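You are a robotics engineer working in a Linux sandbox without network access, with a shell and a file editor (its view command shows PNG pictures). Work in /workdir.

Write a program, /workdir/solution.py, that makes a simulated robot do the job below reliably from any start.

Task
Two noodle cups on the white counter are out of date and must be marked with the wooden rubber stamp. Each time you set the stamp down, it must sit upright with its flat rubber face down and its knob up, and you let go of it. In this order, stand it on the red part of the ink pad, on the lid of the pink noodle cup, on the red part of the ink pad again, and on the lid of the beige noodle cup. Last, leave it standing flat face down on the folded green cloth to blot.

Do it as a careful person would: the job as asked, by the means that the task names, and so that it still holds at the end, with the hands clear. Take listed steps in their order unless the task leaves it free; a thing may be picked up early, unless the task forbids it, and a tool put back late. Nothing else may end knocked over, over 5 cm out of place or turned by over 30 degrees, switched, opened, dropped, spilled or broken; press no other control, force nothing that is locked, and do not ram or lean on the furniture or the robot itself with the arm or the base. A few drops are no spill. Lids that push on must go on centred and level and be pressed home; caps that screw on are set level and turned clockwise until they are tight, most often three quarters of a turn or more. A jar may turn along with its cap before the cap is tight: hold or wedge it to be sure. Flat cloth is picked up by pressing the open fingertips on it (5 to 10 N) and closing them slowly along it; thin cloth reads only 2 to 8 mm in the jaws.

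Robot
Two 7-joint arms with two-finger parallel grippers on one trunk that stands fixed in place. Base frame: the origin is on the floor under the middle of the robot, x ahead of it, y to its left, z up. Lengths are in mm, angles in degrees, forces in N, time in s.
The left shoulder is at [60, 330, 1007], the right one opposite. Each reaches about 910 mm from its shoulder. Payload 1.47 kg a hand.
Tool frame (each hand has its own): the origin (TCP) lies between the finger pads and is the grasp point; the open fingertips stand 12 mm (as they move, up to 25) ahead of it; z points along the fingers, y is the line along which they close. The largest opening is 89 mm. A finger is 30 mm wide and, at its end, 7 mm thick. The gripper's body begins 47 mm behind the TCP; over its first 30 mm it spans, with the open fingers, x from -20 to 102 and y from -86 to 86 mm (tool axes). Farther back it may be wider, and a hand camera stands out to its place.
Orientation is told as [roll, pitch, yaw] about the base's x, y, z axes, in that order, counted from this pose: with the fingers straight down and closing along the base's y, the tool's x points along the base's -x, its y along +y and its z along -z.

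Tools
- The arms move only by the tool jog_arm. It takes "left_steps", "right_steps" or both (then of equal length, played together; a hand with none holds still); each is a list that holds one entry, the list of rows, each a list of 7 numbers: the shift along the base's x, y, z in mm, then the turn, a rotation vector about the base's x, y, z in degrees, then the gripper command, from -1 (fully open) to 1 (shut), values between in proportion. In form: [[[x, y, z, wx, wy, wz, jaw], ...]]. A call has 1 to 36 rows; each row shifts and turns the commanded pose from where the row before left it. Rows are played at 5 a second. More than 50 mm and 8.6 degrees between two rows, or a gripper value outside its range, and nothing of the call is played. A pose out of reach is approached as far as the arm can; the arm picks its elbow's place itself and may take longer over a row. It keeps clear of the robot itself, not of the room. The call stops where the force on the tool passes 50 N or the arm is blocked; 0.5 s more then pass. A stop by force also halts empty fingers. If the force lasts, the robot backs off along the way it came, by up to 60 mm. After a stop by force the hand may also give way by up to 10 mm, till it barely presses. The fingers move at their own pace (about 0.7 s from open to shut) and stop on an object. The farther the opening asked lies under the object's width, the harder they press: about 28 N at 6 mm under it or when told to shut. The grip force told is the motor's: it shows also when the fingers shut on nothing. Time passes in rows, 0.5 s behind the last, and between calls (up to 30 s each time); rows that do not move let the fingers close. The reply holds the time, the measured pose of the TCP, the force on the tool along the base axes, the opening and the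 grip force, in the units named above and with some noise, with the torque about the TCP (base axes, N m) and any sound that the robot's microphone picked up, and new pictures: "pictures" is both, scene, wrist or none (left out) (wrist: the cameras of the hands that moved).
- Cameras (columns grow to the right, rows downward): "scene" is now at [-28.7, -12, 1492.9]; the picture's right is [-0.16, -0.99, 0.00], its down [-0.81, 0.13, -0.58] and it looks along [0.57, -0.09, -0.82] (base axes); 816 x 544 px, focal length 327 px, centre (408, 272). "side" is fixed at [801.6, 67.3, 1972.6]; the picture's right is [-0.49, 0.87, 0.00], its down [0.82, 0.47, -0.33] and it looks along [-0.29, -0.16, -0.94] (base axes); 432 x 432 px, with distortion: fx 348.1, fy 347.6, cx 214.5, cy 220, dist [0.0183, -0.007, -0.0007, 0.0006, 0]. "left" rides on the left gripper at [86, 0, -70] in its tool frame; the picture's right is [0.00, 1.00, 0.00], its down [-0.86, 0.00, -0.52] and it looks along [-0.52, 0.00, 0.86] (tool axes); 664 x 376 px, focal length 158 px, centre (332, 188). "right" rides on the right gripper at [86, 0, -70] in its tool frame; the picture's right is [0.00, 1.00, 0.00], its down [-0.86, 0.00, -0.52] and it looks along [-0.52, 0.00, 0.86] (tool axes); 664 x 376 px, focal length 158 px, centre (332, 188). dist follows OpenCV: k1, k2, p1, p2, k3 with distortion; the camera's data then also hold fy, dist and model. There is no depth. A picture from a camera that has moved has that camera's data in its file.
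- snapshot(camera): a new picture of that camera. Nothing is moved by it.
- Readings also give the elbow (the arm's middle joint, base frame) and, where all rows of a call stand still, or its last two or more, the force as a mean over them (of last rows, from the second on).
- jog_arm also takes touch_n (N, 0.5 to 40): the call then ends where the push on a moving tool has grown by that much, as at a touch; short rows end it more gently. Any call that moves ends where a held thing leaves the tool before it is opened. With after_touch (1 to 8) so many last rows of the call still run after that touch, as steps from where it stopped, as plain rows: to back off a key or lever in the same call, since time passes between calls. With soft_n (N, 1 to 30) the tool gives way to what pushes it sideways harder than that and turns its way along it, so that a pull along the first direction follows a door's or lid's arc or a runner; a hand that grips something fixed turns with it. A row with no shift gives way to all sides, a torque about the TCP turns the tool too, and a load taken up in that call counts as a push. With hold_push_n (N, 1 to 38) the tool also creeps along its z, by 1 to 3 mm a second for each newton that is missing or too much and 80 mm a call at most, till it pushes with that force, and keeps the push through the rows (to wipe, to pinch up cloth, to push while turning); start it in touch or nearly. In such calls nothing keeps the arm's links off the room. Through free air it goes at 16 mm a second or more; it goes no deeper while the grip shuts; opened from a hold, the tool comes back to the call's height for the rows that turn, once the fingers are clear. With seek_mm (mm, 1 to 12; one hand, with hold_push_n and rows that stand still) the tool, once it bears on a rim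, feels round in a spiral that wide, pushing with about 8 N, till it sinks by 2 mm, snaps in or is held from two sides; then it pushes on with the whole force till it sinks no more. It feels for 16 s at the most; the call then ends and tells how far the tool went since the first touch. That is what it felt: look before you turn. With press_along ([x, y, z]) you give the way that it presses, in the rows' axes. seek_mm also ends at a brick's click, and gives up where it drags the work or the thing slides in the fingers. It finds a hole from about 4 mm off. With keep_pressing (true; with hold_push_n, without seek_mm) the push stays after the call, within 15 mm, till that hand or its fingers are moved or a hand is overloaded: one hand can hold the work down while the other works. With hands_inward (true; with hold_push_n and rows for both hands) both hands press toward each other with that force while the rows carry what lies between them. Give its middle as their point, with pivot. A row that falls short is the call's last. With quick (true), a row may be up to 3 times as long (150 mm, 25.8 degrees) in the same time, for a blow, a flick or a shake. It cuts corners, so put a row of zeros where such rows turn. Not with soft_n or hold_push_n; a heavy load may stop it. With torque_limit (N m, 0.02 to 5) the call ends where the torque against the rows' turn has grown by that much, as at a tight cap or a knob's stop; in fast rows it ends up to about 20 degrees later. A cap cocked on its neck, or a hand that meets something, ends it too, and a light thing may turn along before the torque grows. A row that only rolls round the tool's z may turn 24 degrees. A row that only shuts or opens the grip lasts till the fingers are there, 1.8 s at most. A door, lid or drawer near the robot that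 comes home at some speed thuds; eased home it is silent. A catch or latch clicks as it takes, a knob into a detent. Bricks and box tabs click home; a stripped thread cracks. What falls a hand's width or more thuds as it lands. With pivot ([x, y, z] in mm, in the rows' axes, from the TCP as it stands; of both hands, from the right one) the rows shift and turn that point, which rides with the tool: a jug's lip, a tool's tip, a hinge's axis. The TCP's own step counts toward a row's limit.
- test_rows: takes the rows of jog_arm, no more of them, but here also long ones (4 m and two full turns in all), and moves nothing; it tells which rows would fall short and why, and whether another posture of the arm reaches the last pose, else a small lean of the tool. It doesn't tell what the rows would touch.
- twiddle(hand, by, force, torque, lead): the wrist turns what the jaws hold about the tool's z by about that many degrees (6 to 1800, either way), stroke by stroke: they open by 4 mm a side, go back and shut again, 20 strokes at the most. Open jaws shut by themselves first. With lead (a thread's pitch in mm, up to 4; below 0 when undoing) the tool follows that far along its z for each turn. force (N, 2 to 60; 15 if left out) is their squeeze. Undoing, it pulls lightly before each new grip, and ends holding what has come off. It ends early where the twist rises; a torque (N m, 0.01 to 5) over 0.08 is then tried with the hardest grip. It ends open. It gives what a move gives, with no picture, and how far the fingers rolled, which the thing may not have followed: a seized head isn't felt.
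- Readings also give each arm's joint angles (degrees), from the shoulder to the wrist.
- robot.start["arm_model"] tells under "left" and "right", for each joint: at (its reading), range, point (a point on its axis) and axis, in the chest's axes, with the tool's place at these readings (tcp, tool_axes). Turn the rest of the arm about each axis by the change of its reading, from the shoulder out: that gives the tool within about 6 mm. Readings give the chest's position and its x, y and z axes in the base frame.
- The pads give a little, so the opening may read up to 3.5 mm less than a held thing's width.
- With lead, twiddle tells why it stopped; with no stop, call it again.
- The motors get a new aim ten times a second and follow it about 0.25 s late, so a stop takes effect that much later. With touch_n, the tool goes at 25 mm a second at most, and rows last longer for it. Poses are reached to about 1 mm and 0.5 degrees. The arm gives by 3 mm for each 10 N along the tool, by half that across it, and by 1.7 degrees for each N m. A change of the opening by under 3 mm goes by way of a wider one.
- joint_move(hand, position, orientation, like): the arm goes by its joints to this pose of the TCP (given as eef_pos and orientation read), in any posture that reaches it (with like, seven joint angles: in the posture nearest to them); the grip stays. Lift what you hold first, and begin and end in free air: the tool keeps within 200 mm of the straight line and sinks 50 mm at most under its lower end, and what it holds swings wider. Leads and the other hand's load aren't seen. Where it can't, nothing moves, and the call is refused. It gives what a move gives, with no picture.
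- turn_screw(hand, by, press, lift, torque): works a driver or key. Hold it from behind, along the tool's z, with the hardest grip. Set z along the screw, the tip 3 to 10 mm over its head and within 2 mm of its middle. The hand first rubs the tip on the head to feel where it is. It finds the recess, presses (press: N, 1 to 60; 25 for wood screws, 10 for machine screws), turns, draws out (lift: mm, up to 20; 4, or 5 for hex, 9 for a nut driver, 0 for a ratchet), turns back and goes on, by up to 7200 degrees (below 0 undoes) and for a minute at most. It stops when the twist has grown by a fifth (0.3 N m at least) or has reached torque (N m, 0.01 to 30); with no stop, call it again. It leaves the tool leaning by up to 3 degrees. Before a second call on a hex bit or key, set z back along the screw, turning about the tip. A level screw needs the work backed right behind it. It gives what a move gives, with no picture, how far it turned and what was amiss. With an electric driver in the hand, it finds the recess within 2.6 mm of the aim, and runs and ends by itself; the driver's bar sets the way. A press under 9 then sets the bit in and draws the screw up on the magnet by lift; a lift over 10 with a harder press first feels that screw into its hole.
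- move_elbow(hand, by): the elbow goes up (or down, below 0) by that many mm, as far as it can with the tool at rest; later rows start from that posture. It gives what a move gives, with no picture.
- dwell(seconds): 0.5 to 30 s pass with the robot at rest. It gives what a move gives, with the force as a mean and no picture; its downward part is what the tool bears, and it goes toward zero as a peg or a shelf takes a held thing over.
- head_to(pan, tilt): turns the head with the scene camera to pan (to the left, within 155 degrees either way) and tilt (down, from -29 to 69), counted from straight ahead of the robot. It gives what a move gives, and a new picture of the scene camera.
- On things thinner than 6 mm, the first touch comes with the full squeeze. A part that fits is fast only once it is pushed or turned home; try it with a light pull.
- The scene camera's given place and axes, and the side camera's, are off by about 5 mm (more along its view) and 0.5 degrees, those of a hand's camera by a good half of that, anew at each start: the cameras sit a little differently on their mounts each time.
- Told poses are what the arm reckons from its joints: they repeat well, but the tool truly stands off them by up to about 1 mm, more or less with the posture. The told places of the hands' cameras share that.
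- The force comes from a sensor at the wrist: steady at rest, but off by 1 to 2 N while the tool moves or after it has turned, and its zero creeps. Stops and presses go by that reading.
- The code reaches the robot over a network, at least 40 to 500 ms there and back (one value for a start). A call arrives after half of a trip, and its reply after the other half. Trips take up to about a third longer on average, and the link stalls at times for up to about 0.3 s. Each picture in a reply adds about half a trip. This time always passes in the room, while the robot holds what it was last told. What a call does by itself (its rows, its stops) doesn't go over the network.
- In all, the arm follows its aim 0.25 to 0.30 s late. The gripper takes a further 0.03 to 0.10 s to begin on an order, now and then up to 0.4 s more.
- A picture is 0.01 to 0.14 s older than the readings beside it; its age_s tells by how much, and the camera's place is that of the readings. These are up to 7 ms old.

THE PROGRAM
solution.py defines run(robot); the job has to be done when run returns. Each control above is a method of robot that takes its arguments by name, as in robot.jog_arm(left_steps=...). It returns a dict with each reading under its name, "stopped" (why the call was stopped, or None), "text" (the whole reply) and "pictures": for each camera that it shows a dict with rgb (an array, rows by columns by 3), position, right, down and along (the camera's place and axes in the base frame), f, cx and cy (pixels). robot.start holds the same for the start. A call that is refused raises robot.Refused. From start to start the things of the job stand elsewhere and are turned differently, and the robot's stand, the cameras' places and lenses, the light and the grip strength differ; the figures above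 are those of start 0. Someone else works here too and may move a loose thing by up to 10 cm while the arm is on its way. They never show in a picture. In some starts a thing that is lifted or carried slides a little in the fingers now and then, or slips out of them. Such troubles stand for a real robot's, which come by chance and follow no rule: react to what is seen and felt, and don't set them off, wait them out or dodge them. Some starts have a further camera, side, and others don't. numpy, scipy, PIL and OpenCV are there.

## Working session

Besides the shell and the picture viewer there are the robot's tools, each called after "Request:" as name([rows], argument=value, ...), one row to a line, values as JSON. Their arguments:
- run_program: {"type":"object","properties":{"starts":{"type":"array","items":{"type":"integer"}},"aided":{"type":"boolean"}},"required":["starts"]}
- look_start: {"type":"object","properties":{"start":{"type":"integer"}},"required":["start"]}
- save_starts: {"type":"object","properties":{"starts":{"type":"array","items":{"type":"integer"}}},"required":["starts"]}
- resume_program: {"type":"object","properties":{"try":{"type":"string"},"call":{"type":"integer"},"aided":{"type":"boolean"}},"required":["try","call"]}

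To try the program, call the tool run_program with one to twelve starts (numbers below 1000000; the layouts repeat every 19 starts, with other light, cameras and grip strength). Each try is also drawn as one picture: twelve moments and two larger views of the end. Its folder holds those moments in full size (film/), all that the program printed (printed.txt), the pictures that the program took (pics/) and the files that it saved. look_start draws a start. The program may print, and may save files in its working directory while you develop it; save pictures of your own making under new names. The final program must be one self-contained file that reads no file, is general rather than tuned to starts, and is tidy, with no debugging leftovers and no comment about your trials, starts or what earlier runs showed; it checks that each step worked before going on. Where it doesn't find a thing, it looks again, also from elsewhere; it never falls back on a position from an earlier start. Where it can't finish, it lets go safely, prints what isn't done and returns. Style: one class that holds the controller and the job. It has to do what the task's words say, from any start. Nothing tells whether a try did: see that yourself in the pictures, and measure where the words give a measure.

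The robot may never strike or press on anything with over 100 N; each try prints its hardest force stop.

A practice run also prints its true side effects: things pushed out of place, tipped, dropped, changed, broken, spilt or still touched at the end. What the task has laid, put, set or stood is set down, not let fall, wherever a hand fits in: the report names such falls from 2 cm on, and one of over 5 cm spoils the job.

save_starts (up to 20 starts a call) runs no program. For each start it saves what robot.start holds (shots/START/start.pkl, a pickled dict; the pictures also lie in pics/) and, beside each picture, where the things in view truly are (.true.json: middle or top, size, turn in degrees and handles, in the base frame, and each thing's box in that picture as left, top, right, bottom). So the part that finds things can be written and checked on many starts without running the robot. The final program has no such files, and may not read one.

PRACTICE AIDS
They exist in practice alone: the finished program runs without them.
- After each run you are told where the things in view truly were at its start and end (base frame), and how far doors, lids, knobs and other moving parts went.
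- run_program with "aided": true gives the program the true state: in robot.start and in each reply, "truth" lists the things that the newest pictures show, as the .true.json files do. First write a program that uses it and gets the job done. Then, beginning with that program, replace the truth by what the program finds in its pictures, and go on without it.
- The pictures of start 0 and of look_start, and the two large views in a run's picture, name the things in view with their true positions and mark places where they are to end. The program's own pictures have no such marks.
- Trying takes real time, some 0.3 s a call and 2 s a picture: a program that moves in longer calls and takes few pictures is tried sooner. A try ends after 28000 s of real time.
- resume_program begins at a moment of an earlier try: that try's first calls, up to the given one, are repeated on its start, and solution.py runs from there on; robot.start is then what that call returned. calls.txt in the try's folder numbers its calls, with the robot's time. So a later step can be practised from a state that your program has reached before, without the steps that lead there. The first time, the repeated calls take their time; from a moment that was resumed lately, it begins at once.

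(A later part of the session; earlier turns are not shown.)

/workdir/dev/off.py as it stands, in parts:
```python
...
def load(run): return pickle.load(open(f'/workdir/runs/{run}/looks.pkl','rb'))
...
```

View /workdir/runs/021_start128/film.png

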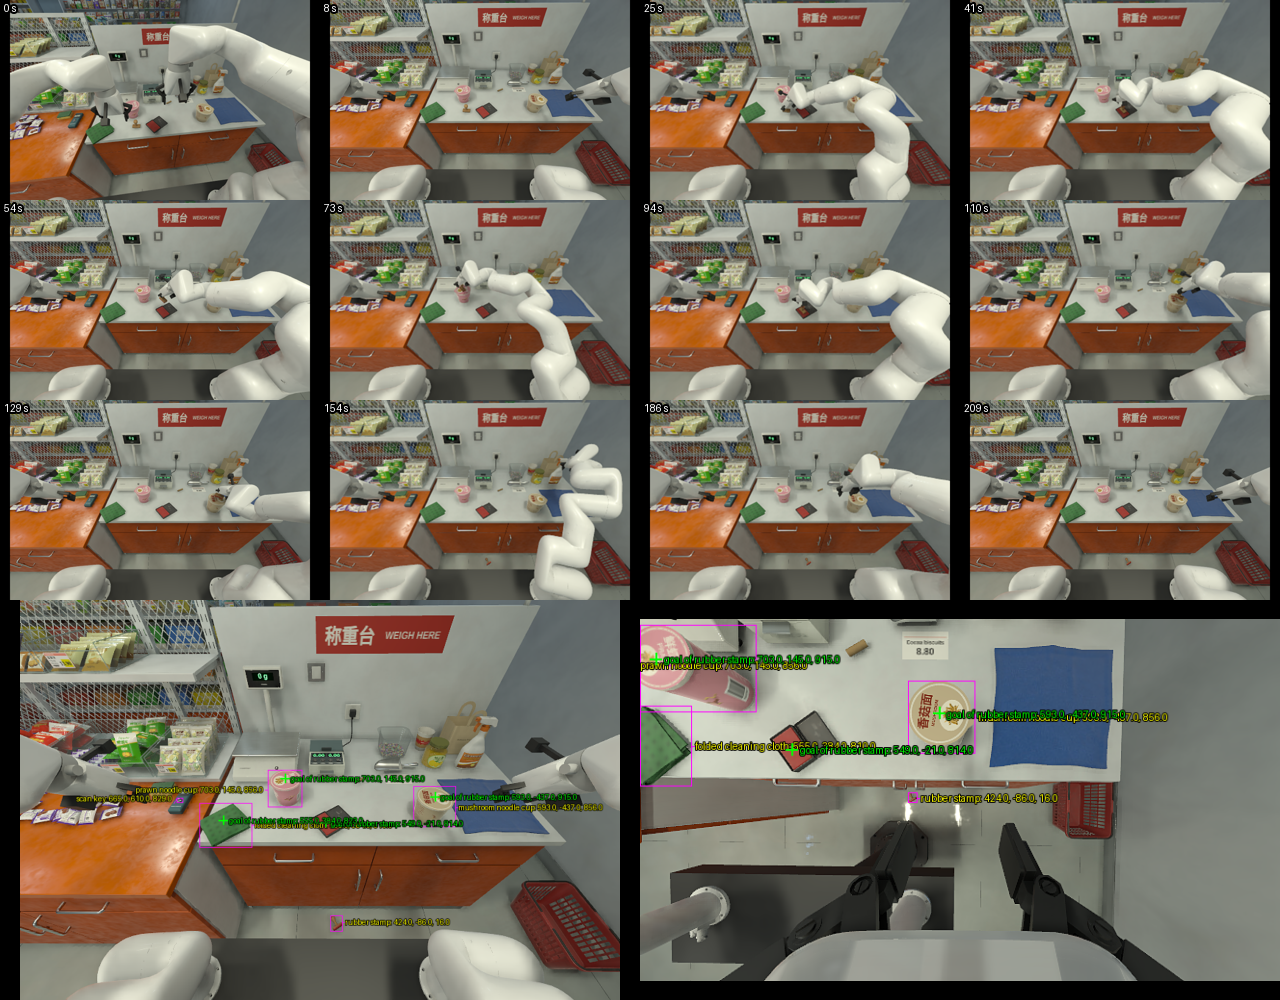

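View /workdir/my/sheet020.png

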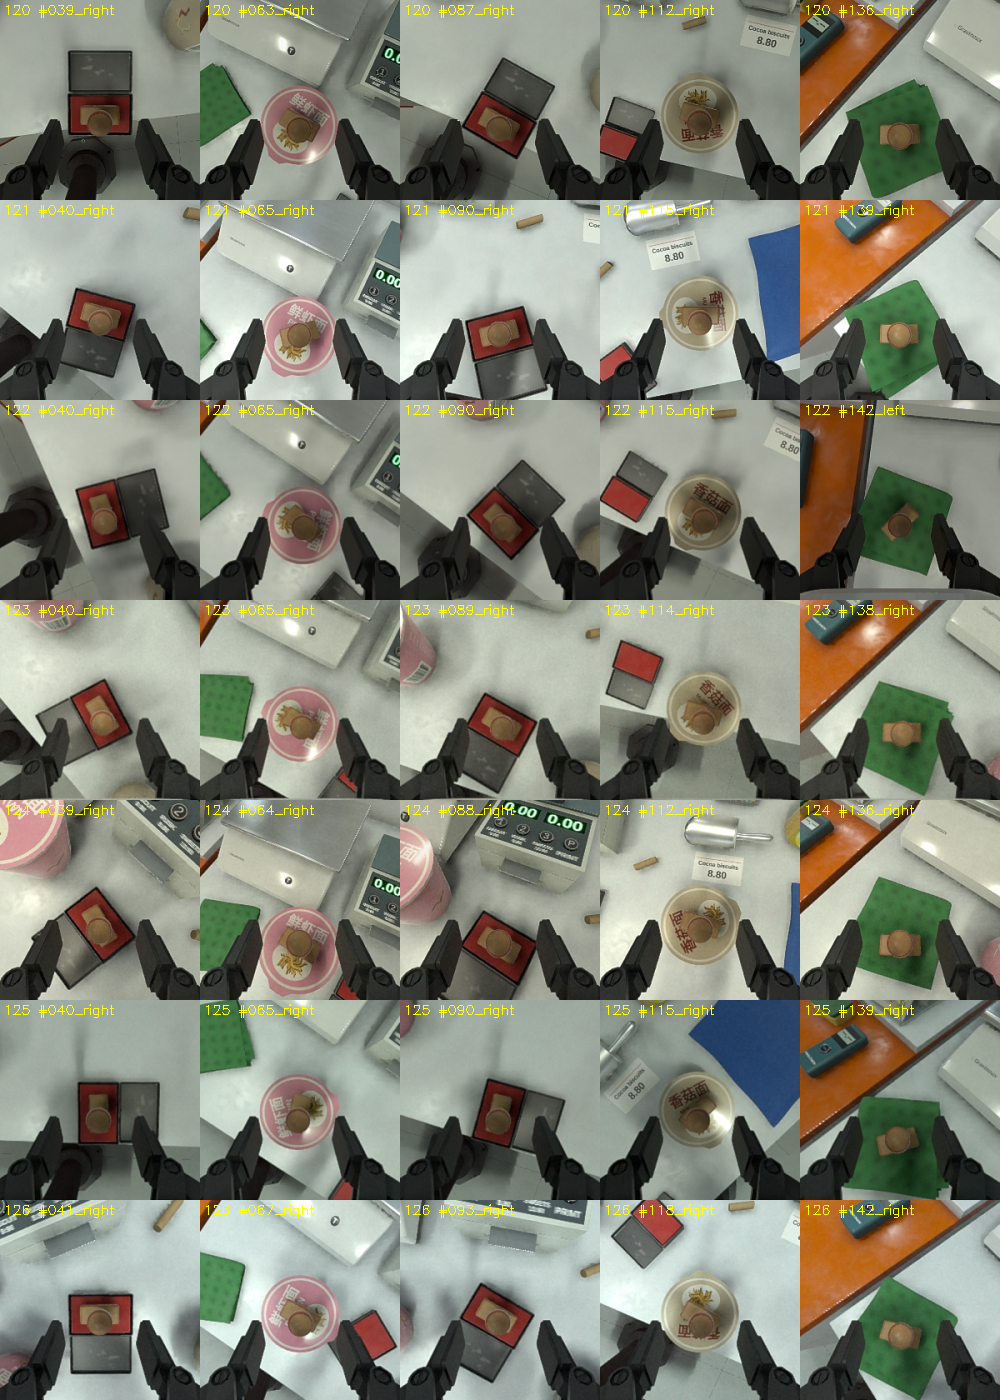

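View /workdir/my/sheet021.png

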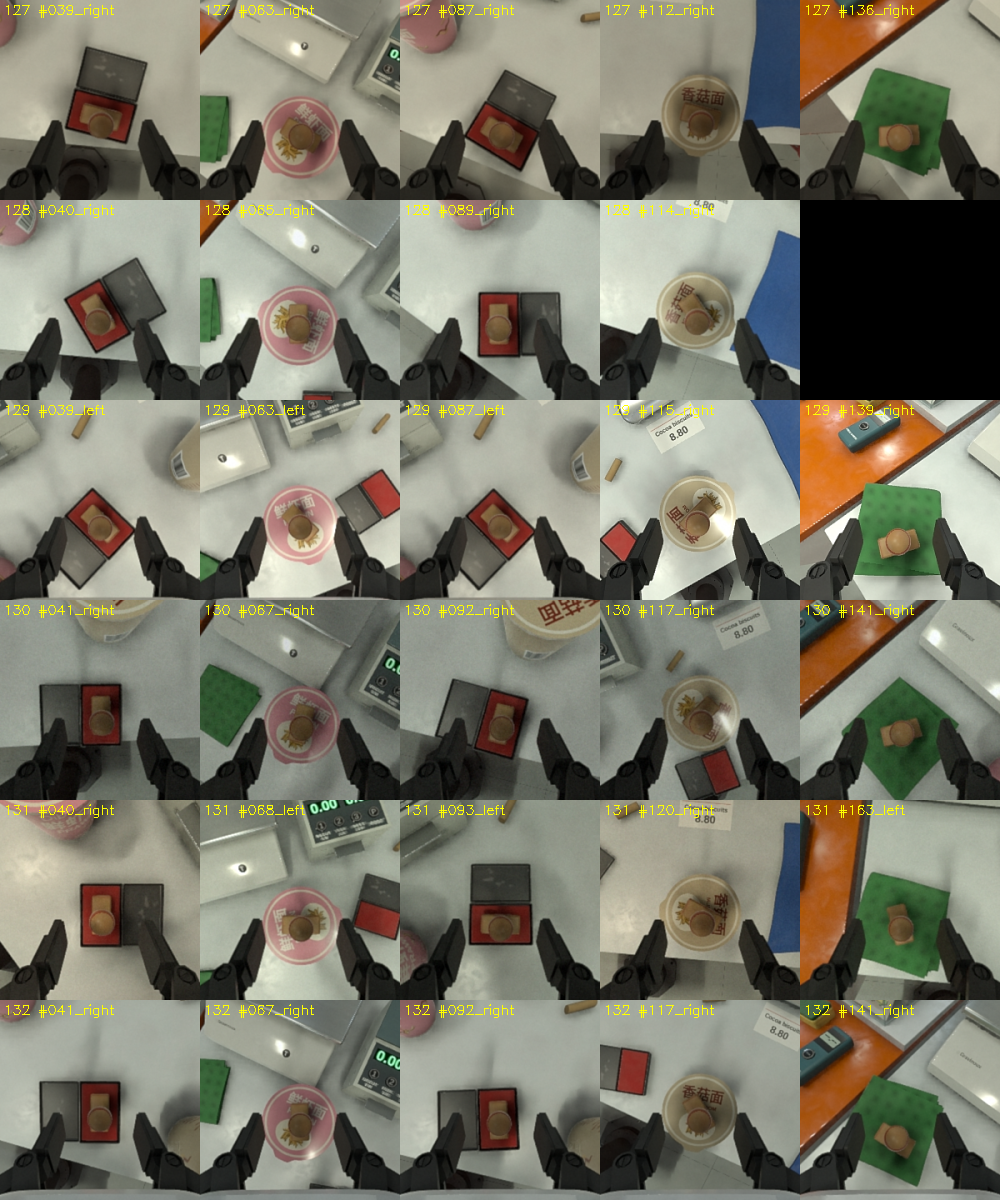

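```bash
cd /workdir && sed -n 104,125p runs/019_start114/calls.txt | tr '\n' ';'; echo; for f in runs/019_start114/pics/1[1-5]*.json; do echo -n "$(basename $f) "; python3 -c "
import json;d=json.load(open('$f'));print(d['position'],d['along'])"; done; cat dev/harness.py; cat dev/x_drop.py; cat build.sh; cat dev/off.py
```

```text
104 132.3 s jog_arm;105 133.7 s jog_arm;106 135.0 s jog_arm;107 135.2 s snapshot;108 135.6 s test_rows;109 139.4 s jog_arm;110 141.6 s dwell;111 142.9 s jog_arm;112 143.1 s snapshot;113 144.6 s test_rows;114 146.4 s jog_arm;115 146.6 s snapshot;116 147.0 s test_rows;117 148.6 s jog_arm;118 148.8 s snapshot;119 150.5 s test_rows;120 152.6 s jog_arm;121 152.8 s snapshot;122 154.2 s jog_arm;123 157.2 s jog_arm;124 157.4 s snapshot;125 158.8 s jog_arm;
111_right.json [685.0, -504.0, 1085.3] [-0.0483, 0.023, -0.9986]
115_right.json [685.0, -505.1, 1137.2] [-0.0553, 0.0305, -0.998]
118_right.json [658.1, -484.9, 1143.6] [0.2175, -0.0467, -0.975]
122_right.json [657.1, -487.7, 1090.3] [0.2123, -0.0566, -0.9755]
126_scene.json [-18.1, 0.0, 1506.5] [0.7073, 0.0004, -0.7069]
132_right.json [634.9, -169.0, 1141.0] [0.2182, 0.0484, -0.9747]
135_right.json [602.4, -269.2, 1156.5] [-0.0211, -0.0026, -0.9998]
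138_right.json [496.1, -281.6, 1181.6] [0.1864, 0.0208, -0.9823]
142_right.json [667.8, -261.0, 1032.3] [0.2201, 0.0302, -0.975]
145_right.json [666.3, -262.4, 978.1] [0.2206, 0.0219, -0.9751]
150_scene.json [-18.1, 0.0, 1506.5] [0.7073, 0.0004, -0.7069]
153_right.json [598.2, 312.1, 1115.6] [0.1401, 0.1766, -0.9743]
155_right.json [597.5, 314.7, 1013.5] [0.1498, 0.1659, -0.9747]
159_right.json [597.2, 317.3, 998.7] [0.1508, 0.1647, -0.9748]


# ---- development harness (never part of the final file)
import sys as _sys, time as _time, pickle as _pickle, traceback as _tb
class _Proxy:
    def __init__(s, robot):
        s.r = robot; s.start = robot.start; s.Refused = robot.Refused; s.truth = {}; s.n = 0; s.t = 0; s.hook = None; s.log = []
    def __getattr__(s, name):
        f = getattr(s.r, name)
        def call(**kw):
            s.n += 1
            if s.hook:
                kw = s.hook(name, kw) or kw
            try: r = f(**kw)
            except s.Refused as e:
                print('    REFUSED', name, e); raise
            for t in r.get('truth') or []: s.truth[t['name']] = t
            s.t = r.get('time_s', s.t)
            if name == 'test_rows' and 'every row is in reach' not in r['text']: print('    test:', r['text'][:260].replace('\n', ' | '))
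            if name != 'test_rows':
                heard = [l for l in r['text'].split('\n') if l.startswith('heard')]
                if heard or (r['stopped'] and 'as much as was asked' not in r['stopped']): print('    !', s.n, heard, r['stopped'])
            return r
        return call
_N = {'ink pad': 'ink pad', 'pink cup': 'prawn noodle cup', 'beige cup': 'mushroom noodle cup', 'cloth': 'folded cleaning cloth'}
def _wrap(job, px, name):
    f = getattr(job, name)
    def g(*a, **k):
        c = _time.process_time(); n0 = px.n
        r = f(*a, **k)
        args = [x for x in a if isinstance(x, str)]; extra = ''
        if name == 'choose_pull': extra = f'{r[0]} tilt {angle(r[1][:3,2],-UP):.0f} head {bearing(r[1][:3,2]):.0f} at {np.round(r[1][:3,3])} pull {np.round(r[2])}'
        elif name == 'choose_grip' and r:
            t = job.stamp @ r[2]; extra = f'{r[0]} {r[1]} tilt {angle(t[:3,2],-UP):.0f} head {bearing(t[:3,2]):.0f} strain {strain(r[0],t):.1f} cam {t[2,0]:.1f}'
        elif name == 'look':
            extra = ' '.join(x[:4] for x in sorted(r['seen']))
            for n, tn in _N.items():
                t = px.truth.get(tn)
                if t and n in r['seen'] and (n != 'ink pad' or 'top' in t):
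                    e = norm(job.things[n][:2, 3] - t.get('top', t.get('centre'))[:2])
                    if e > 8: extra += f' ERR {n} {e:.0f}'
        elif name in ('inspect', 'set_down', 'pass_on'): extra = str(r)
        elif name == 'choose_spot': extra = 'None' if r is None else str(np.round(r[:2, 3]))
        if name in ('look', 'watch_stamp', 'inspect', 'take_hold', 'touch_down'):
            S = job.tool(job.holder) @ job.held if job.holder else job.stamp
            t = px.truth.get('rubber stamp')
            if S is not None and (name != 'look' or job.holder):
                k = apply(S, HOLD['knob'][None])[0]
                extra += f' | knob {np.round(k)} tilt {angle(S[:3,2],UP):.0f} yaw {bearing(S[:,0]):.0f}'
                if t and 'handles' in t and name != 'touch_down': extra += f" err {np.round(k-t['handles'][0])} true tilt {t['tilt']} yaw {t['yaw']}"
        if name in ('take_hold', 'touch_down'):
            h = a[0]; extra += f" w {job.width(h)} F {job.readings[h+'_wrist_force']} j {np.round(job.readings[h+'_joint angles'])}"
        print(f'{px.t:6.1f} #{px.n} {name} {args} {extra} cpu {_time.process_time()-c:.1f}')
        return r
    setattr(job, name, g)
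_fit_stamp = fit_stamp
def run(robot):
    real = _sys.stdout; _sys.stdout = open('out.txt', 'w', buffering=1)
    np.set_printoptions(suppress=True, linewidth=200)
    px = _Proxy(robot)
    if 'left' not in robot.start['pictures']:
        px.start = dict(robot.dwell(seconds=1)); px.start['pictures'] = {h: robot.snapshot(camera=h)['pictures'][h] for h in SIDE}
    job = Stamper(px); gu = job.give_up
    def give_up():
        if _sys.exc_info()[0] in (KeyError, IndexError): _tb.print_exc(file=_sys.stdout)
        gu()
    job.give_up = give_up
    for name in 'look watch_stamp inspect choose_pull draw_out choose_grip choose_spot take_hold touch_down set_down pass_on stand_on rest'.split(): _wrap(job, px, name)
    if '_setup' in globals(): _setup(job, px)
    try: job.run()
    except Exception: _tb.print_exc(file=_sys.stdout)
    print('offsets', {h: np.round(o, 1) for h, o in job.camera_offset.items()})
    _sys.stdout = real
    for l in open('out.txt'):
        if l[0].isalpha() and not l.startswith('offsets') and not ('_true_pose' in globals() and 'slipped' in l): print(l.rstrip().replace('On the way to the ', '>')[:110])
# practice drill: drops are injected on carries; every look is logged with the truth
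import os as _os
def _true_pose(t):
    c = np.array(t['centre']); z = unit(np.array(t['handles'][0]) - c); best = None
    if t['tilt'] < 2: return pose(c - [0, 0, 39], turn(z=t['yaw']))
    u = unit(np.cross(z, UP + [1e-3, 0, 0])); v = np.cross(z, u)
    for a in np.radians(np.arange(0, 360, 3)):
        x = u * np.cos(a) + v * np.sin(a); R = np.column_stack([x, np.cross(z, x), z]); P = pose(c - 39 * z, R)
        zs = apply(P, STAMP_POINTS)[:, 2]
        e = abs(zs.min() - t['foot_top_z'][0]) + abs(zs.max() - t['foot_top_z'][1]) + .3 * abs((bearing(x) - t['yaw'] + 180) % 360 - 180)
        if best is None or e < best[0]: best = e, P
    return best[1]
def _setup(job, px, DROPS=0):
    globals()['STEPS'] = STEPS * 2 if DROPS else STEPS[:1]
    rng = np.random.default_rng(int(abs(job.readings['right_eef_pos'][0]) * 10) + SEED)
    st = {'n': 0, 'armed': False}; log = []
    def hook(name, kw):
        if name != 'jog_arm' or not job.holder or not st['armed'] or 'touch_n' in kw: return
        key = job.holder + '_steps'
        if key not in kw: return
        rows = kw[key][0]
        for i in range(len(rows) - 1):
            st['left'] -= 1
            if st['left'] <= 0:
                jaw = 1 - 2 * (WIDTH[job.part] + 12) / 89
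                rows = rows[:i] + [r[:6] + [jaw] for r in (rows[i:i + 2])] + [[0] * 6 + [jaw]] + [[0] * 6 + [1]] * 4
                st['armed'] = False; st['n'] += 1; st['gap'] = 1
                print(f'DROP {st["n"]} near', np.round(job.tool(job.holder)[:3, 3] + np.sum(rows, 0)[:3]), 'call', px.n)
                return {key: [rows]}
    px.hook = hook
    th = job.take_hold
    def take_hold(hand, part, stamp):
        th(hand, part, stamp)
        if stamp[2, 2] > .95 and st['n'] < DROPS and not st['armed'] and not st.get('gap'):
            st['armed'] = True; st['left'] = rng.integers(2, 32)
    job.take_hold = take_hold
    so = job.stand_on
    def stand_on(t): so(t); st['gap'] = 0; st['armed'] = False
    job.stand_on = stand_on
    cg = job.choose_grip
    def choose_grip(t):
        r = cg(t); st['stuck'] = 0 if r else st.get('stuck', 0) + 1
        if st['stuck'] > STUCK: raise LookupError('drill: stuck')
        return r
    job.choose_grip = choose_grip
    lk = job.look
    def look(camera):
        keep = {}
        snap = px.r.snapshot
        class R:
            def __getattr__(s, n): return getattr(px, n)
            def snapshot(s, camera):
                r = px.snapshot(camera=camera); keep.update(r['pictures'][camera]); return r
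        before = dict(things=dict(job.things), stamp=job.stamp, holder=job.holder, part=job.part, held=job.held, offs=dict(job.camera_offset),
                      readings={k: v for k, v in job.readings.items() if k not in ('pictures', 'text', 'truth')})
        job.robot = R(); v = lk(camera); job.robot = px
        keep['rgb'] = cv2.imencode('.png', keep['rgb'])[1]
        log.append(dict(before, n=px.n, camera=camera, pic=keep, truth=dict(px.truth), by=[f.name for f in _tb.extract_stack()][-6:]))
        return v
    job.look = look
    fs = job.find_stamp
    def find_stamp():
        try: fs()
        except LookupError:
            t = px.truth['rubber stamp']; print('MISSED', t['centre'], t['tilt'], px.n)
            if t['centre'][2] < 790: raise
            job.stamp = _true_pose(t); return
        t = px.truth['rubber stamp']; P = _true_pose(t)
        print('FOUND' if st['n'] else ' found', t['centre'], 'tilt', t['tilt'], 'err', np.round(apply(job.stamp, HOLD['knob'][None])[0] - t['handles'][0]), 'axis err', round(angle(P[:3, 2], job.stamp[:3, 2])), 'est tilt', round(angle(job.stamp[:3, 2], UP)))
    job.find_stamp = find_stamp
    rn = job.run
    def run():
        try: rn()
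        finally: _pickle.dump(log, open('looks.pkl', 'wb'))
    job.run = run
SEED = 0; STUCK = 4
#!/bin/sh
# ./build.sh -> clean solution.py ; ./build.sh dev [extra.py] -> with harness
cd /workdir
cat src/a_geometry.py src/b_vision.py src/c_job.py > solution.py
if [ "$1" = dev ]; then cat dev/harness.py $2 >> solution.py; fi
python3 -m py_compile solution.py && wc -l solution.py
import json, sys, types, numpy as np, cv2
sys.path.insert(0,'/workdir/dev')
src=''.join(open(f'/workdir/src/{f}').read() for f in ('a_geometry.py','b_vision.py','c_job.py'))
exec(compile(src,'sol','exec'),globals())
np.set_printoptions(suppress=True,linewidth=200,precision=2)
CAM=np.array([[0,-.8575,-.5145],[1,0,0],[0,-.5145,.8575]])
def picture(path):
    d=json.load(open(path[:-4]+'.json')); d['rgb']=cv2.imread(path)[...,::-1].copy(); return d
class Fake:
    Refused=KeyError
    def __init__(s): s.start={'pictures':{}}
    def snapshot(s,camera): return {'pictures':{camera:s.pic}}
def job_for(things,offsets={}):
    j=Stamper(Fake()); j.things=dict(things); j.camera_offset.update({k:np.array(v) for k,v in offsets.items()})
    j.tools={h:PARKED[h] for h in SIDE}; j.widths={h:66. for h in SIDE}
    j.tool=lambda h:j.tools[h]; j.width=lambda h:j.widths[h]
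    return j
def look(j,path,width=66.):
    cam=path[:-4].split('_')[-1]; p=j.robot.pic=picture(path)
    j.tools={h:PARKED[h] for h in SIDE}
    if cam in SIDE:
        A=np.column_stack([p['right'],p['down'],p['along']]); R=A@CAM.T
        j.tools[cam]=pose(np.array(p['position'])-R@[86,0,-70],R); j.widths[cam]=width
    v=j.look(cam); v['rgb']=p['rgb']; return v
def show(view,name,place,size=300):
    w=window_on(view,name,place); m=outline(w,name,place)
    shift=(.5-w['corner'])*w['scale']-.5; warp=np.array([[w['scale'],0,shift[0]],[0,w['scale'],shift[1]]])
    a=cv2.warpAffine(view['rgb'][...,::-1].copy(),warp,(200,200))
    b=np.dstack([(1-w['shown'])*120,np.maximum(w['weight'],0)*255,np.maximum(-w['weight'],0)*160]).astype(np.uint8)
    cs,_=cv2.findContours(m,cv2.RETR_LIST,cv2.CHAIN_APPROX_NONE)
    for i in (a,b): cv2.drawContours(i,cs,-1,(255,255,0),1)
    o=np.hstack([a,b]); cv2.putText(o,f'{match(view,name,place):.2f}',(3,15),0,.5,(0,255,255),1)
    return o
from mont import mont
import pickle
def load(run): return pickle.load(open(f'/workdir/runs/{run}/looks.pkl','rb'))
def job_at(rec):
    j=Stamper(Fake()); j.things=dict(rec['things']); j.stamp=rec['stamp']; j.holder,j.part,j.held=rec['holder'],rec['part'],rec['held']
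    j.camera_offset=rec['offs']; j.readings=rec['readings']; return j
def view_of(rec,j=None):
    j=j or job_at(rec); j.readings=rec['readings']; p=dict(rec['pic']); p['rgb']=cv2.imdecode(p['rgb'],1); j.robot.pic=p
    v=j.look(rec['camera']); v['rgb']=p['rgb']; return v
exec(open('/workdir/dev/x_drop.py').read().split('def _setup')[0])
```

```bash
cd /workdir && for r in runs/012_* runs/013_*; do echo $r; grep -h -E "^(DROP|FOUND|MISSED)" $r/out.txt | cut -c1-75; done; python3 - <<'EOF'
import json,glob
for s in range(19):
    d=json.load(open(glob.glob(f'/workdir/shots/{s}/pics/*scene.true.json')[0]))
    d=d if isinstance(d,list) else d.get('things',d)
    o={t['name'][:5]:t for t in d}
    print(s,{k:[round(x) for x in (v.get('centre') or v.get('top'))[:2]] for k,v in o.items() if k in('rubbe','ink p','prawn','mushr','folde','shop ','print','left ','right')})
EOF
```

```text
runs/012_start1
FOUND [602.0, -30.0, 839.0] tilt 0 [800.0, 878.0] knob err [-0. -0.  0.] ax
DROP 1 near [ 708. -146.  899.] call 27
FOUND [787.0, -138.0, 824.0] tilt 101 [800.0, 847.0] knob err [ 0. -0. -2.]
FOUND [787.0, -138.0, 824.0] tilt 101 [800.0, 847.0] knob err [ 0. -0. -1.]
FOUND [787.0, -138.0, 824.0] tilt 101 [800.0, 847.0] knob err [ 0. -1. -2.]
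FOUND [787.0, -138.0, 824.0] tilt 101 [800.0, 847.0] knob err [ 0. -1. -2.]
FOUND [787.0, -138.0, 824.0] tilt 101 [800.0, 847.0] knob err [ 0. -1. -1.]
FOUND [787.0, -138.0, 824.0] tilt 101 [800.0, 847.0] knob err [ 0. -1. -1.]
FOUND [787.0, -138.0, 824.0] tilt 101 [800.0, 847.0] knob err [ 0. -0. -1.]
FOUND [787.0, -138.0, 824.0] tilt 101 [800.0, 847.0] knob err [ 1. -0. -1.]
FOUND [787.0, -138.0, 824.0] tilt 101 [800.0, 847.0] knob err [ 1. -1. -2.]
FOUND [787.0, -138.0, 824.0] tilt 101 [800.0, 847.0] knob err [ 0. -0. -2.]
FOUND [787.0, -138.0, 824.0] tilt 101 [800.0, 847.0] knob err [ 0. -0. -2.]
runs/012_start4
FOUND [653.0, 25.0, 839.0] tilt 0 [800.0, 878.0] knob err [1. 1. 0.] axis e
DROP 1 near [ 585. -212. 1007.] call 25
MISSED [694.0, -292.0, 828.0] 125 116
FOUND [694.0, -292.0, 828.0] tilt 125 [779.0, 878.0] knob err [ 2. -1. -2.]
FOUND [694.0, -292.0, 828.0] tilt 125 [779.0, 878.0] knob err [ 2. -1. -2.]
FOUND [694.0, -292.0, 828.0] tilt 125 [779.0, 878.0] knob err [ 2. -0. -1.]
FOUND [694.0, -292.0, 828.0] tilt 125 [779.0, 878.0] knob err [ 2. -1. -3.]
FOUND [694.0, -292.0, 828.0] tilt 125 [779.0, 878.0] knob err [ 2. -1. -1.]
FOUND [694.0, -292.0, 828.0] tilt 125 [779.0, 878.0] knob err [ 2. -1. -1.]
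FOUND [694.0, -292.0, 828.0] tilt 125 [779.0, 878.0] knob err [ 2. -1. -2.]
FOUND [694.0, -292.0, 828.0] tilt 125 [779.0, 878.0] knob err [ 2. -1. -2.]
FOUND [694.0, -292.0, 828.0] tilt 125 [779.0, 878.0] knob err [ 2. -1. -2.]
FOUND [694.0, -292.0, 828.0] tilt 125 [779.0, 878.0] knob err [ 2. -2. -3.]
runs/012_start5
FOUND [603.0, -12.0, 839.0] tilt 0 [800.0, 878.0] knob err [-0.  2.  0.] ax
DROP 1 near [ 646. -164.  964.] call 27
FOUND [737.0, -164.0, 839.0] tilt 0 [800.0, 878.0] knob err [-0.  1.  0.] a
DROP 2 near [ 647. -165.  965.] call 50
FOUND [794.0, -140.0, 816.0] tilt 89 [799.0, 832.0] knob err [-0.  1.  0.] 
FOUND [794.0, -140.0, 816.0] tilt 89 [799.0, 832.0] knob err [-0.  1.  0.] 
FOUND [794.0, -140.0, 816.0] tilt 89 [799.0, 832.0] knob err [-0.  1.  0.] 
FOUND [794.0, -140.0, 816.0] tilt 89 [799.0, 832.0] knob err [-0.  1.  0.] 
FOUND [794.0, -140.0, 816.0] tilt 89 [799.0, 832.0] knob err [-0.  1.  0.] 
FOUND [794.0, -140.0, 816.0] tilt 89 [799.0, 832.0] knob err [-0.  1.  0.] 
FOUND [794.0, -140.0, 816.0] tilt 89 [799.0, 832.0] knob err [-0.  1.  0.] 
FOUND [794.0, -140.0, 816.0] tilt 89 [799.0, 832.0] knob err [-0.  1.  0.] 
FOUND [794.0, -140.0, 816.0] tilt 89 [799.0, 832.0] knob err [-0.  1.  0.] 
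FOUND [794.0, -140.0, 816.0] tilt 89 [799.0, 832.0] knob err [-1.  1.  0.] 
runs/013_start1
DROP 1 near [ 705.  -98. 1007.] call 46
FOUND [742.0, -242.0, 816.0] tilt 89 err [-1. -1.  0.] axis err 1 est tilt 
runs/013_start5
DROP 1 near [ 646. -163.  900.] call 27
DROP 2 near [ 607. -179.  966.] call 70
FOUND [593.0, -110.0, 817.0] tilt 94 err [-1. -0.  0.] axis err 3 est tilt 
DROP 3 near [ 646. -167.  954.] call 132
FOUND [652.0, -165.0, 853.0] tilt 0 err [-0.  1.  0.] axis err 0 est tilt 0
DROP 4 near [ 555.  206. 1005.] call 174
FOUND [594.0, 117.0, 816.0] tilt 89 err [-2.  1.  0.] axis err 1 est tilt 9
DROP 5 near [ 589.   11. 1008.] call 238
FOUND [658.0, 126.0, 816.0] tilt 89 err [-2.  2.  0.] axis err 2 est tilt 9
FOUND [658.0, 126.0, 816.0] tilt 89 err [-2.  2.  0.] axis err 2 est tilt 9
runs/013_start6
DROP 1 near [ 539. -179.  898.] call 29
DROP 2 near [ 657.  -66. 1006.] call 47
FOUND [763.0, -46.0, 816.0] tilt 89 err [-1. -0.  0.] axis err 1 est tilt 9
runs/013_start7
DROP 1 near [ 591. -252.  971.] call 27
FOUND [625.0, -352.0, 816.0] tilt 89 err [-0.  1.  0.] axis err 1 est tilt 
DROP 2 near [776.  69. 996.] call 92
FOUND [755.0, 76.0, 951.0] tilt 0 err [-1.  1.  0.] axis err 0 est tilt 0
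DROP 3 near [ 612. -140. 1006.] call 149
FOUND [706.0, -132.0, 816.0] tilt 89 err [-1.  0.  0.] axis err 0 est tilt 
DROP 4 near [ 663. -336. 1008.] call 214
FOUND [740.0, -404.0, 823.0] tilt 109 err [-0.  0. -1.] axis err 2 est tilt
0 {'rubbe': [495, 17], 'ink p': [673, -124], 'prawn': [730, 70], 'mushr': [650, -488], 'folde': [593, 312]}
1 {'rubbe': [602, -30], 'ink p': [714, -145], 'prawn': [716, 35], 'mushr': [736, -309], 'folde': [665, 257]}
2 {'rubbe': [642, 79], 'ink p': [752, -146], 'prawn': [768, 44], 'mushr': [660, -358], 'folde': [708, 318]}
3 {'rubbe': [749, -106], 'ink p': [584, -191], 'prawn': [719, 36], 'mushr': [687, -432], 'folde': [741, 307]}
4 {'rubbe': [653, 25], 'ink p': [659, -209], 'prawn': [760, -33], 'mushr': [649, -354], 'folde': [690, 185]}
5 {'rubbe': [603, -12], 'ink p': [651, -165], 'prawn': [720, 45], 'mushr': [597, -330], 'folde': [570, 333]}
6 {'rubbe': [614, -56], 'ink p': [579, -184], 'prawn': [769, 27], 'mushr': [677, -355], 'folde': [702, 251]}
7 {'rubbe': [671, 10], 'ink p': [598, -236], 'prawn': [780, 70], 'mushr': [736, -470], 'folde': [607, 326]}
8 {'rubbe': [506, 108], 'ink p': [574, -66], 'prawn': [709, 114], 'mushr': [600, -239], 'folde': [603, 396]}
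9 {'rubbe': [635, 8], 'ink p': [699, -164], 'prawn': [758, 39], 'mushr': [636, -343], 'folde': [690, 241]}
10 {'rubbe': [717, 100], 'ink p': [810, -94], 'prawn': [830, 70], 'mushr': [804, -403], 'folde': [766, 253]}
11 {'rubbe': [637, -96], 'ink p': [531, -215], 'prawn': [638, 61], 'mushr': [694, -516], 'folde': [662, 319]}
12 {'rubbe': [514, -87], 'ink p': [713, -78], 'prawn': [662, 111], 'mushr': [564, -252], 'folde': [564, 323]}
13 {'rubbe': [615, 20], 'ink p': [629, -95], 'prawn': [771, 113], 'mushr': [654, -453], 'folde': [649, 338]}
14 {'rubbe': [565, 111], 'ink p': [570, -51], 'prawn': [703, 145], 'mushr': [593, -437], 'folde': [555, 384]}
15 {'rubbe': [646, 206], 'ink p': [699, -123], 'prawn': [711, 95], 'mushr': [690, -330], 'folde': [633, 384]}
16 {'rubbe': [493, 22], 'ink p': [525, -202], 'prawn': [730, 70], 'mushr': [697, -259], 'folde': [660, 267]}
17 {'rubbe': [607, -61], 'ink p': [752, -62], 'prawn': [801, 120], 'mushr': [714, -388], 'folde': [670, 388]}
18 {'rubbe': [562, 71], 'ink p': [616, -157], 'prawn': [780, 20], 'mushr': [621, -376], 'folde': [729, 297]}
```

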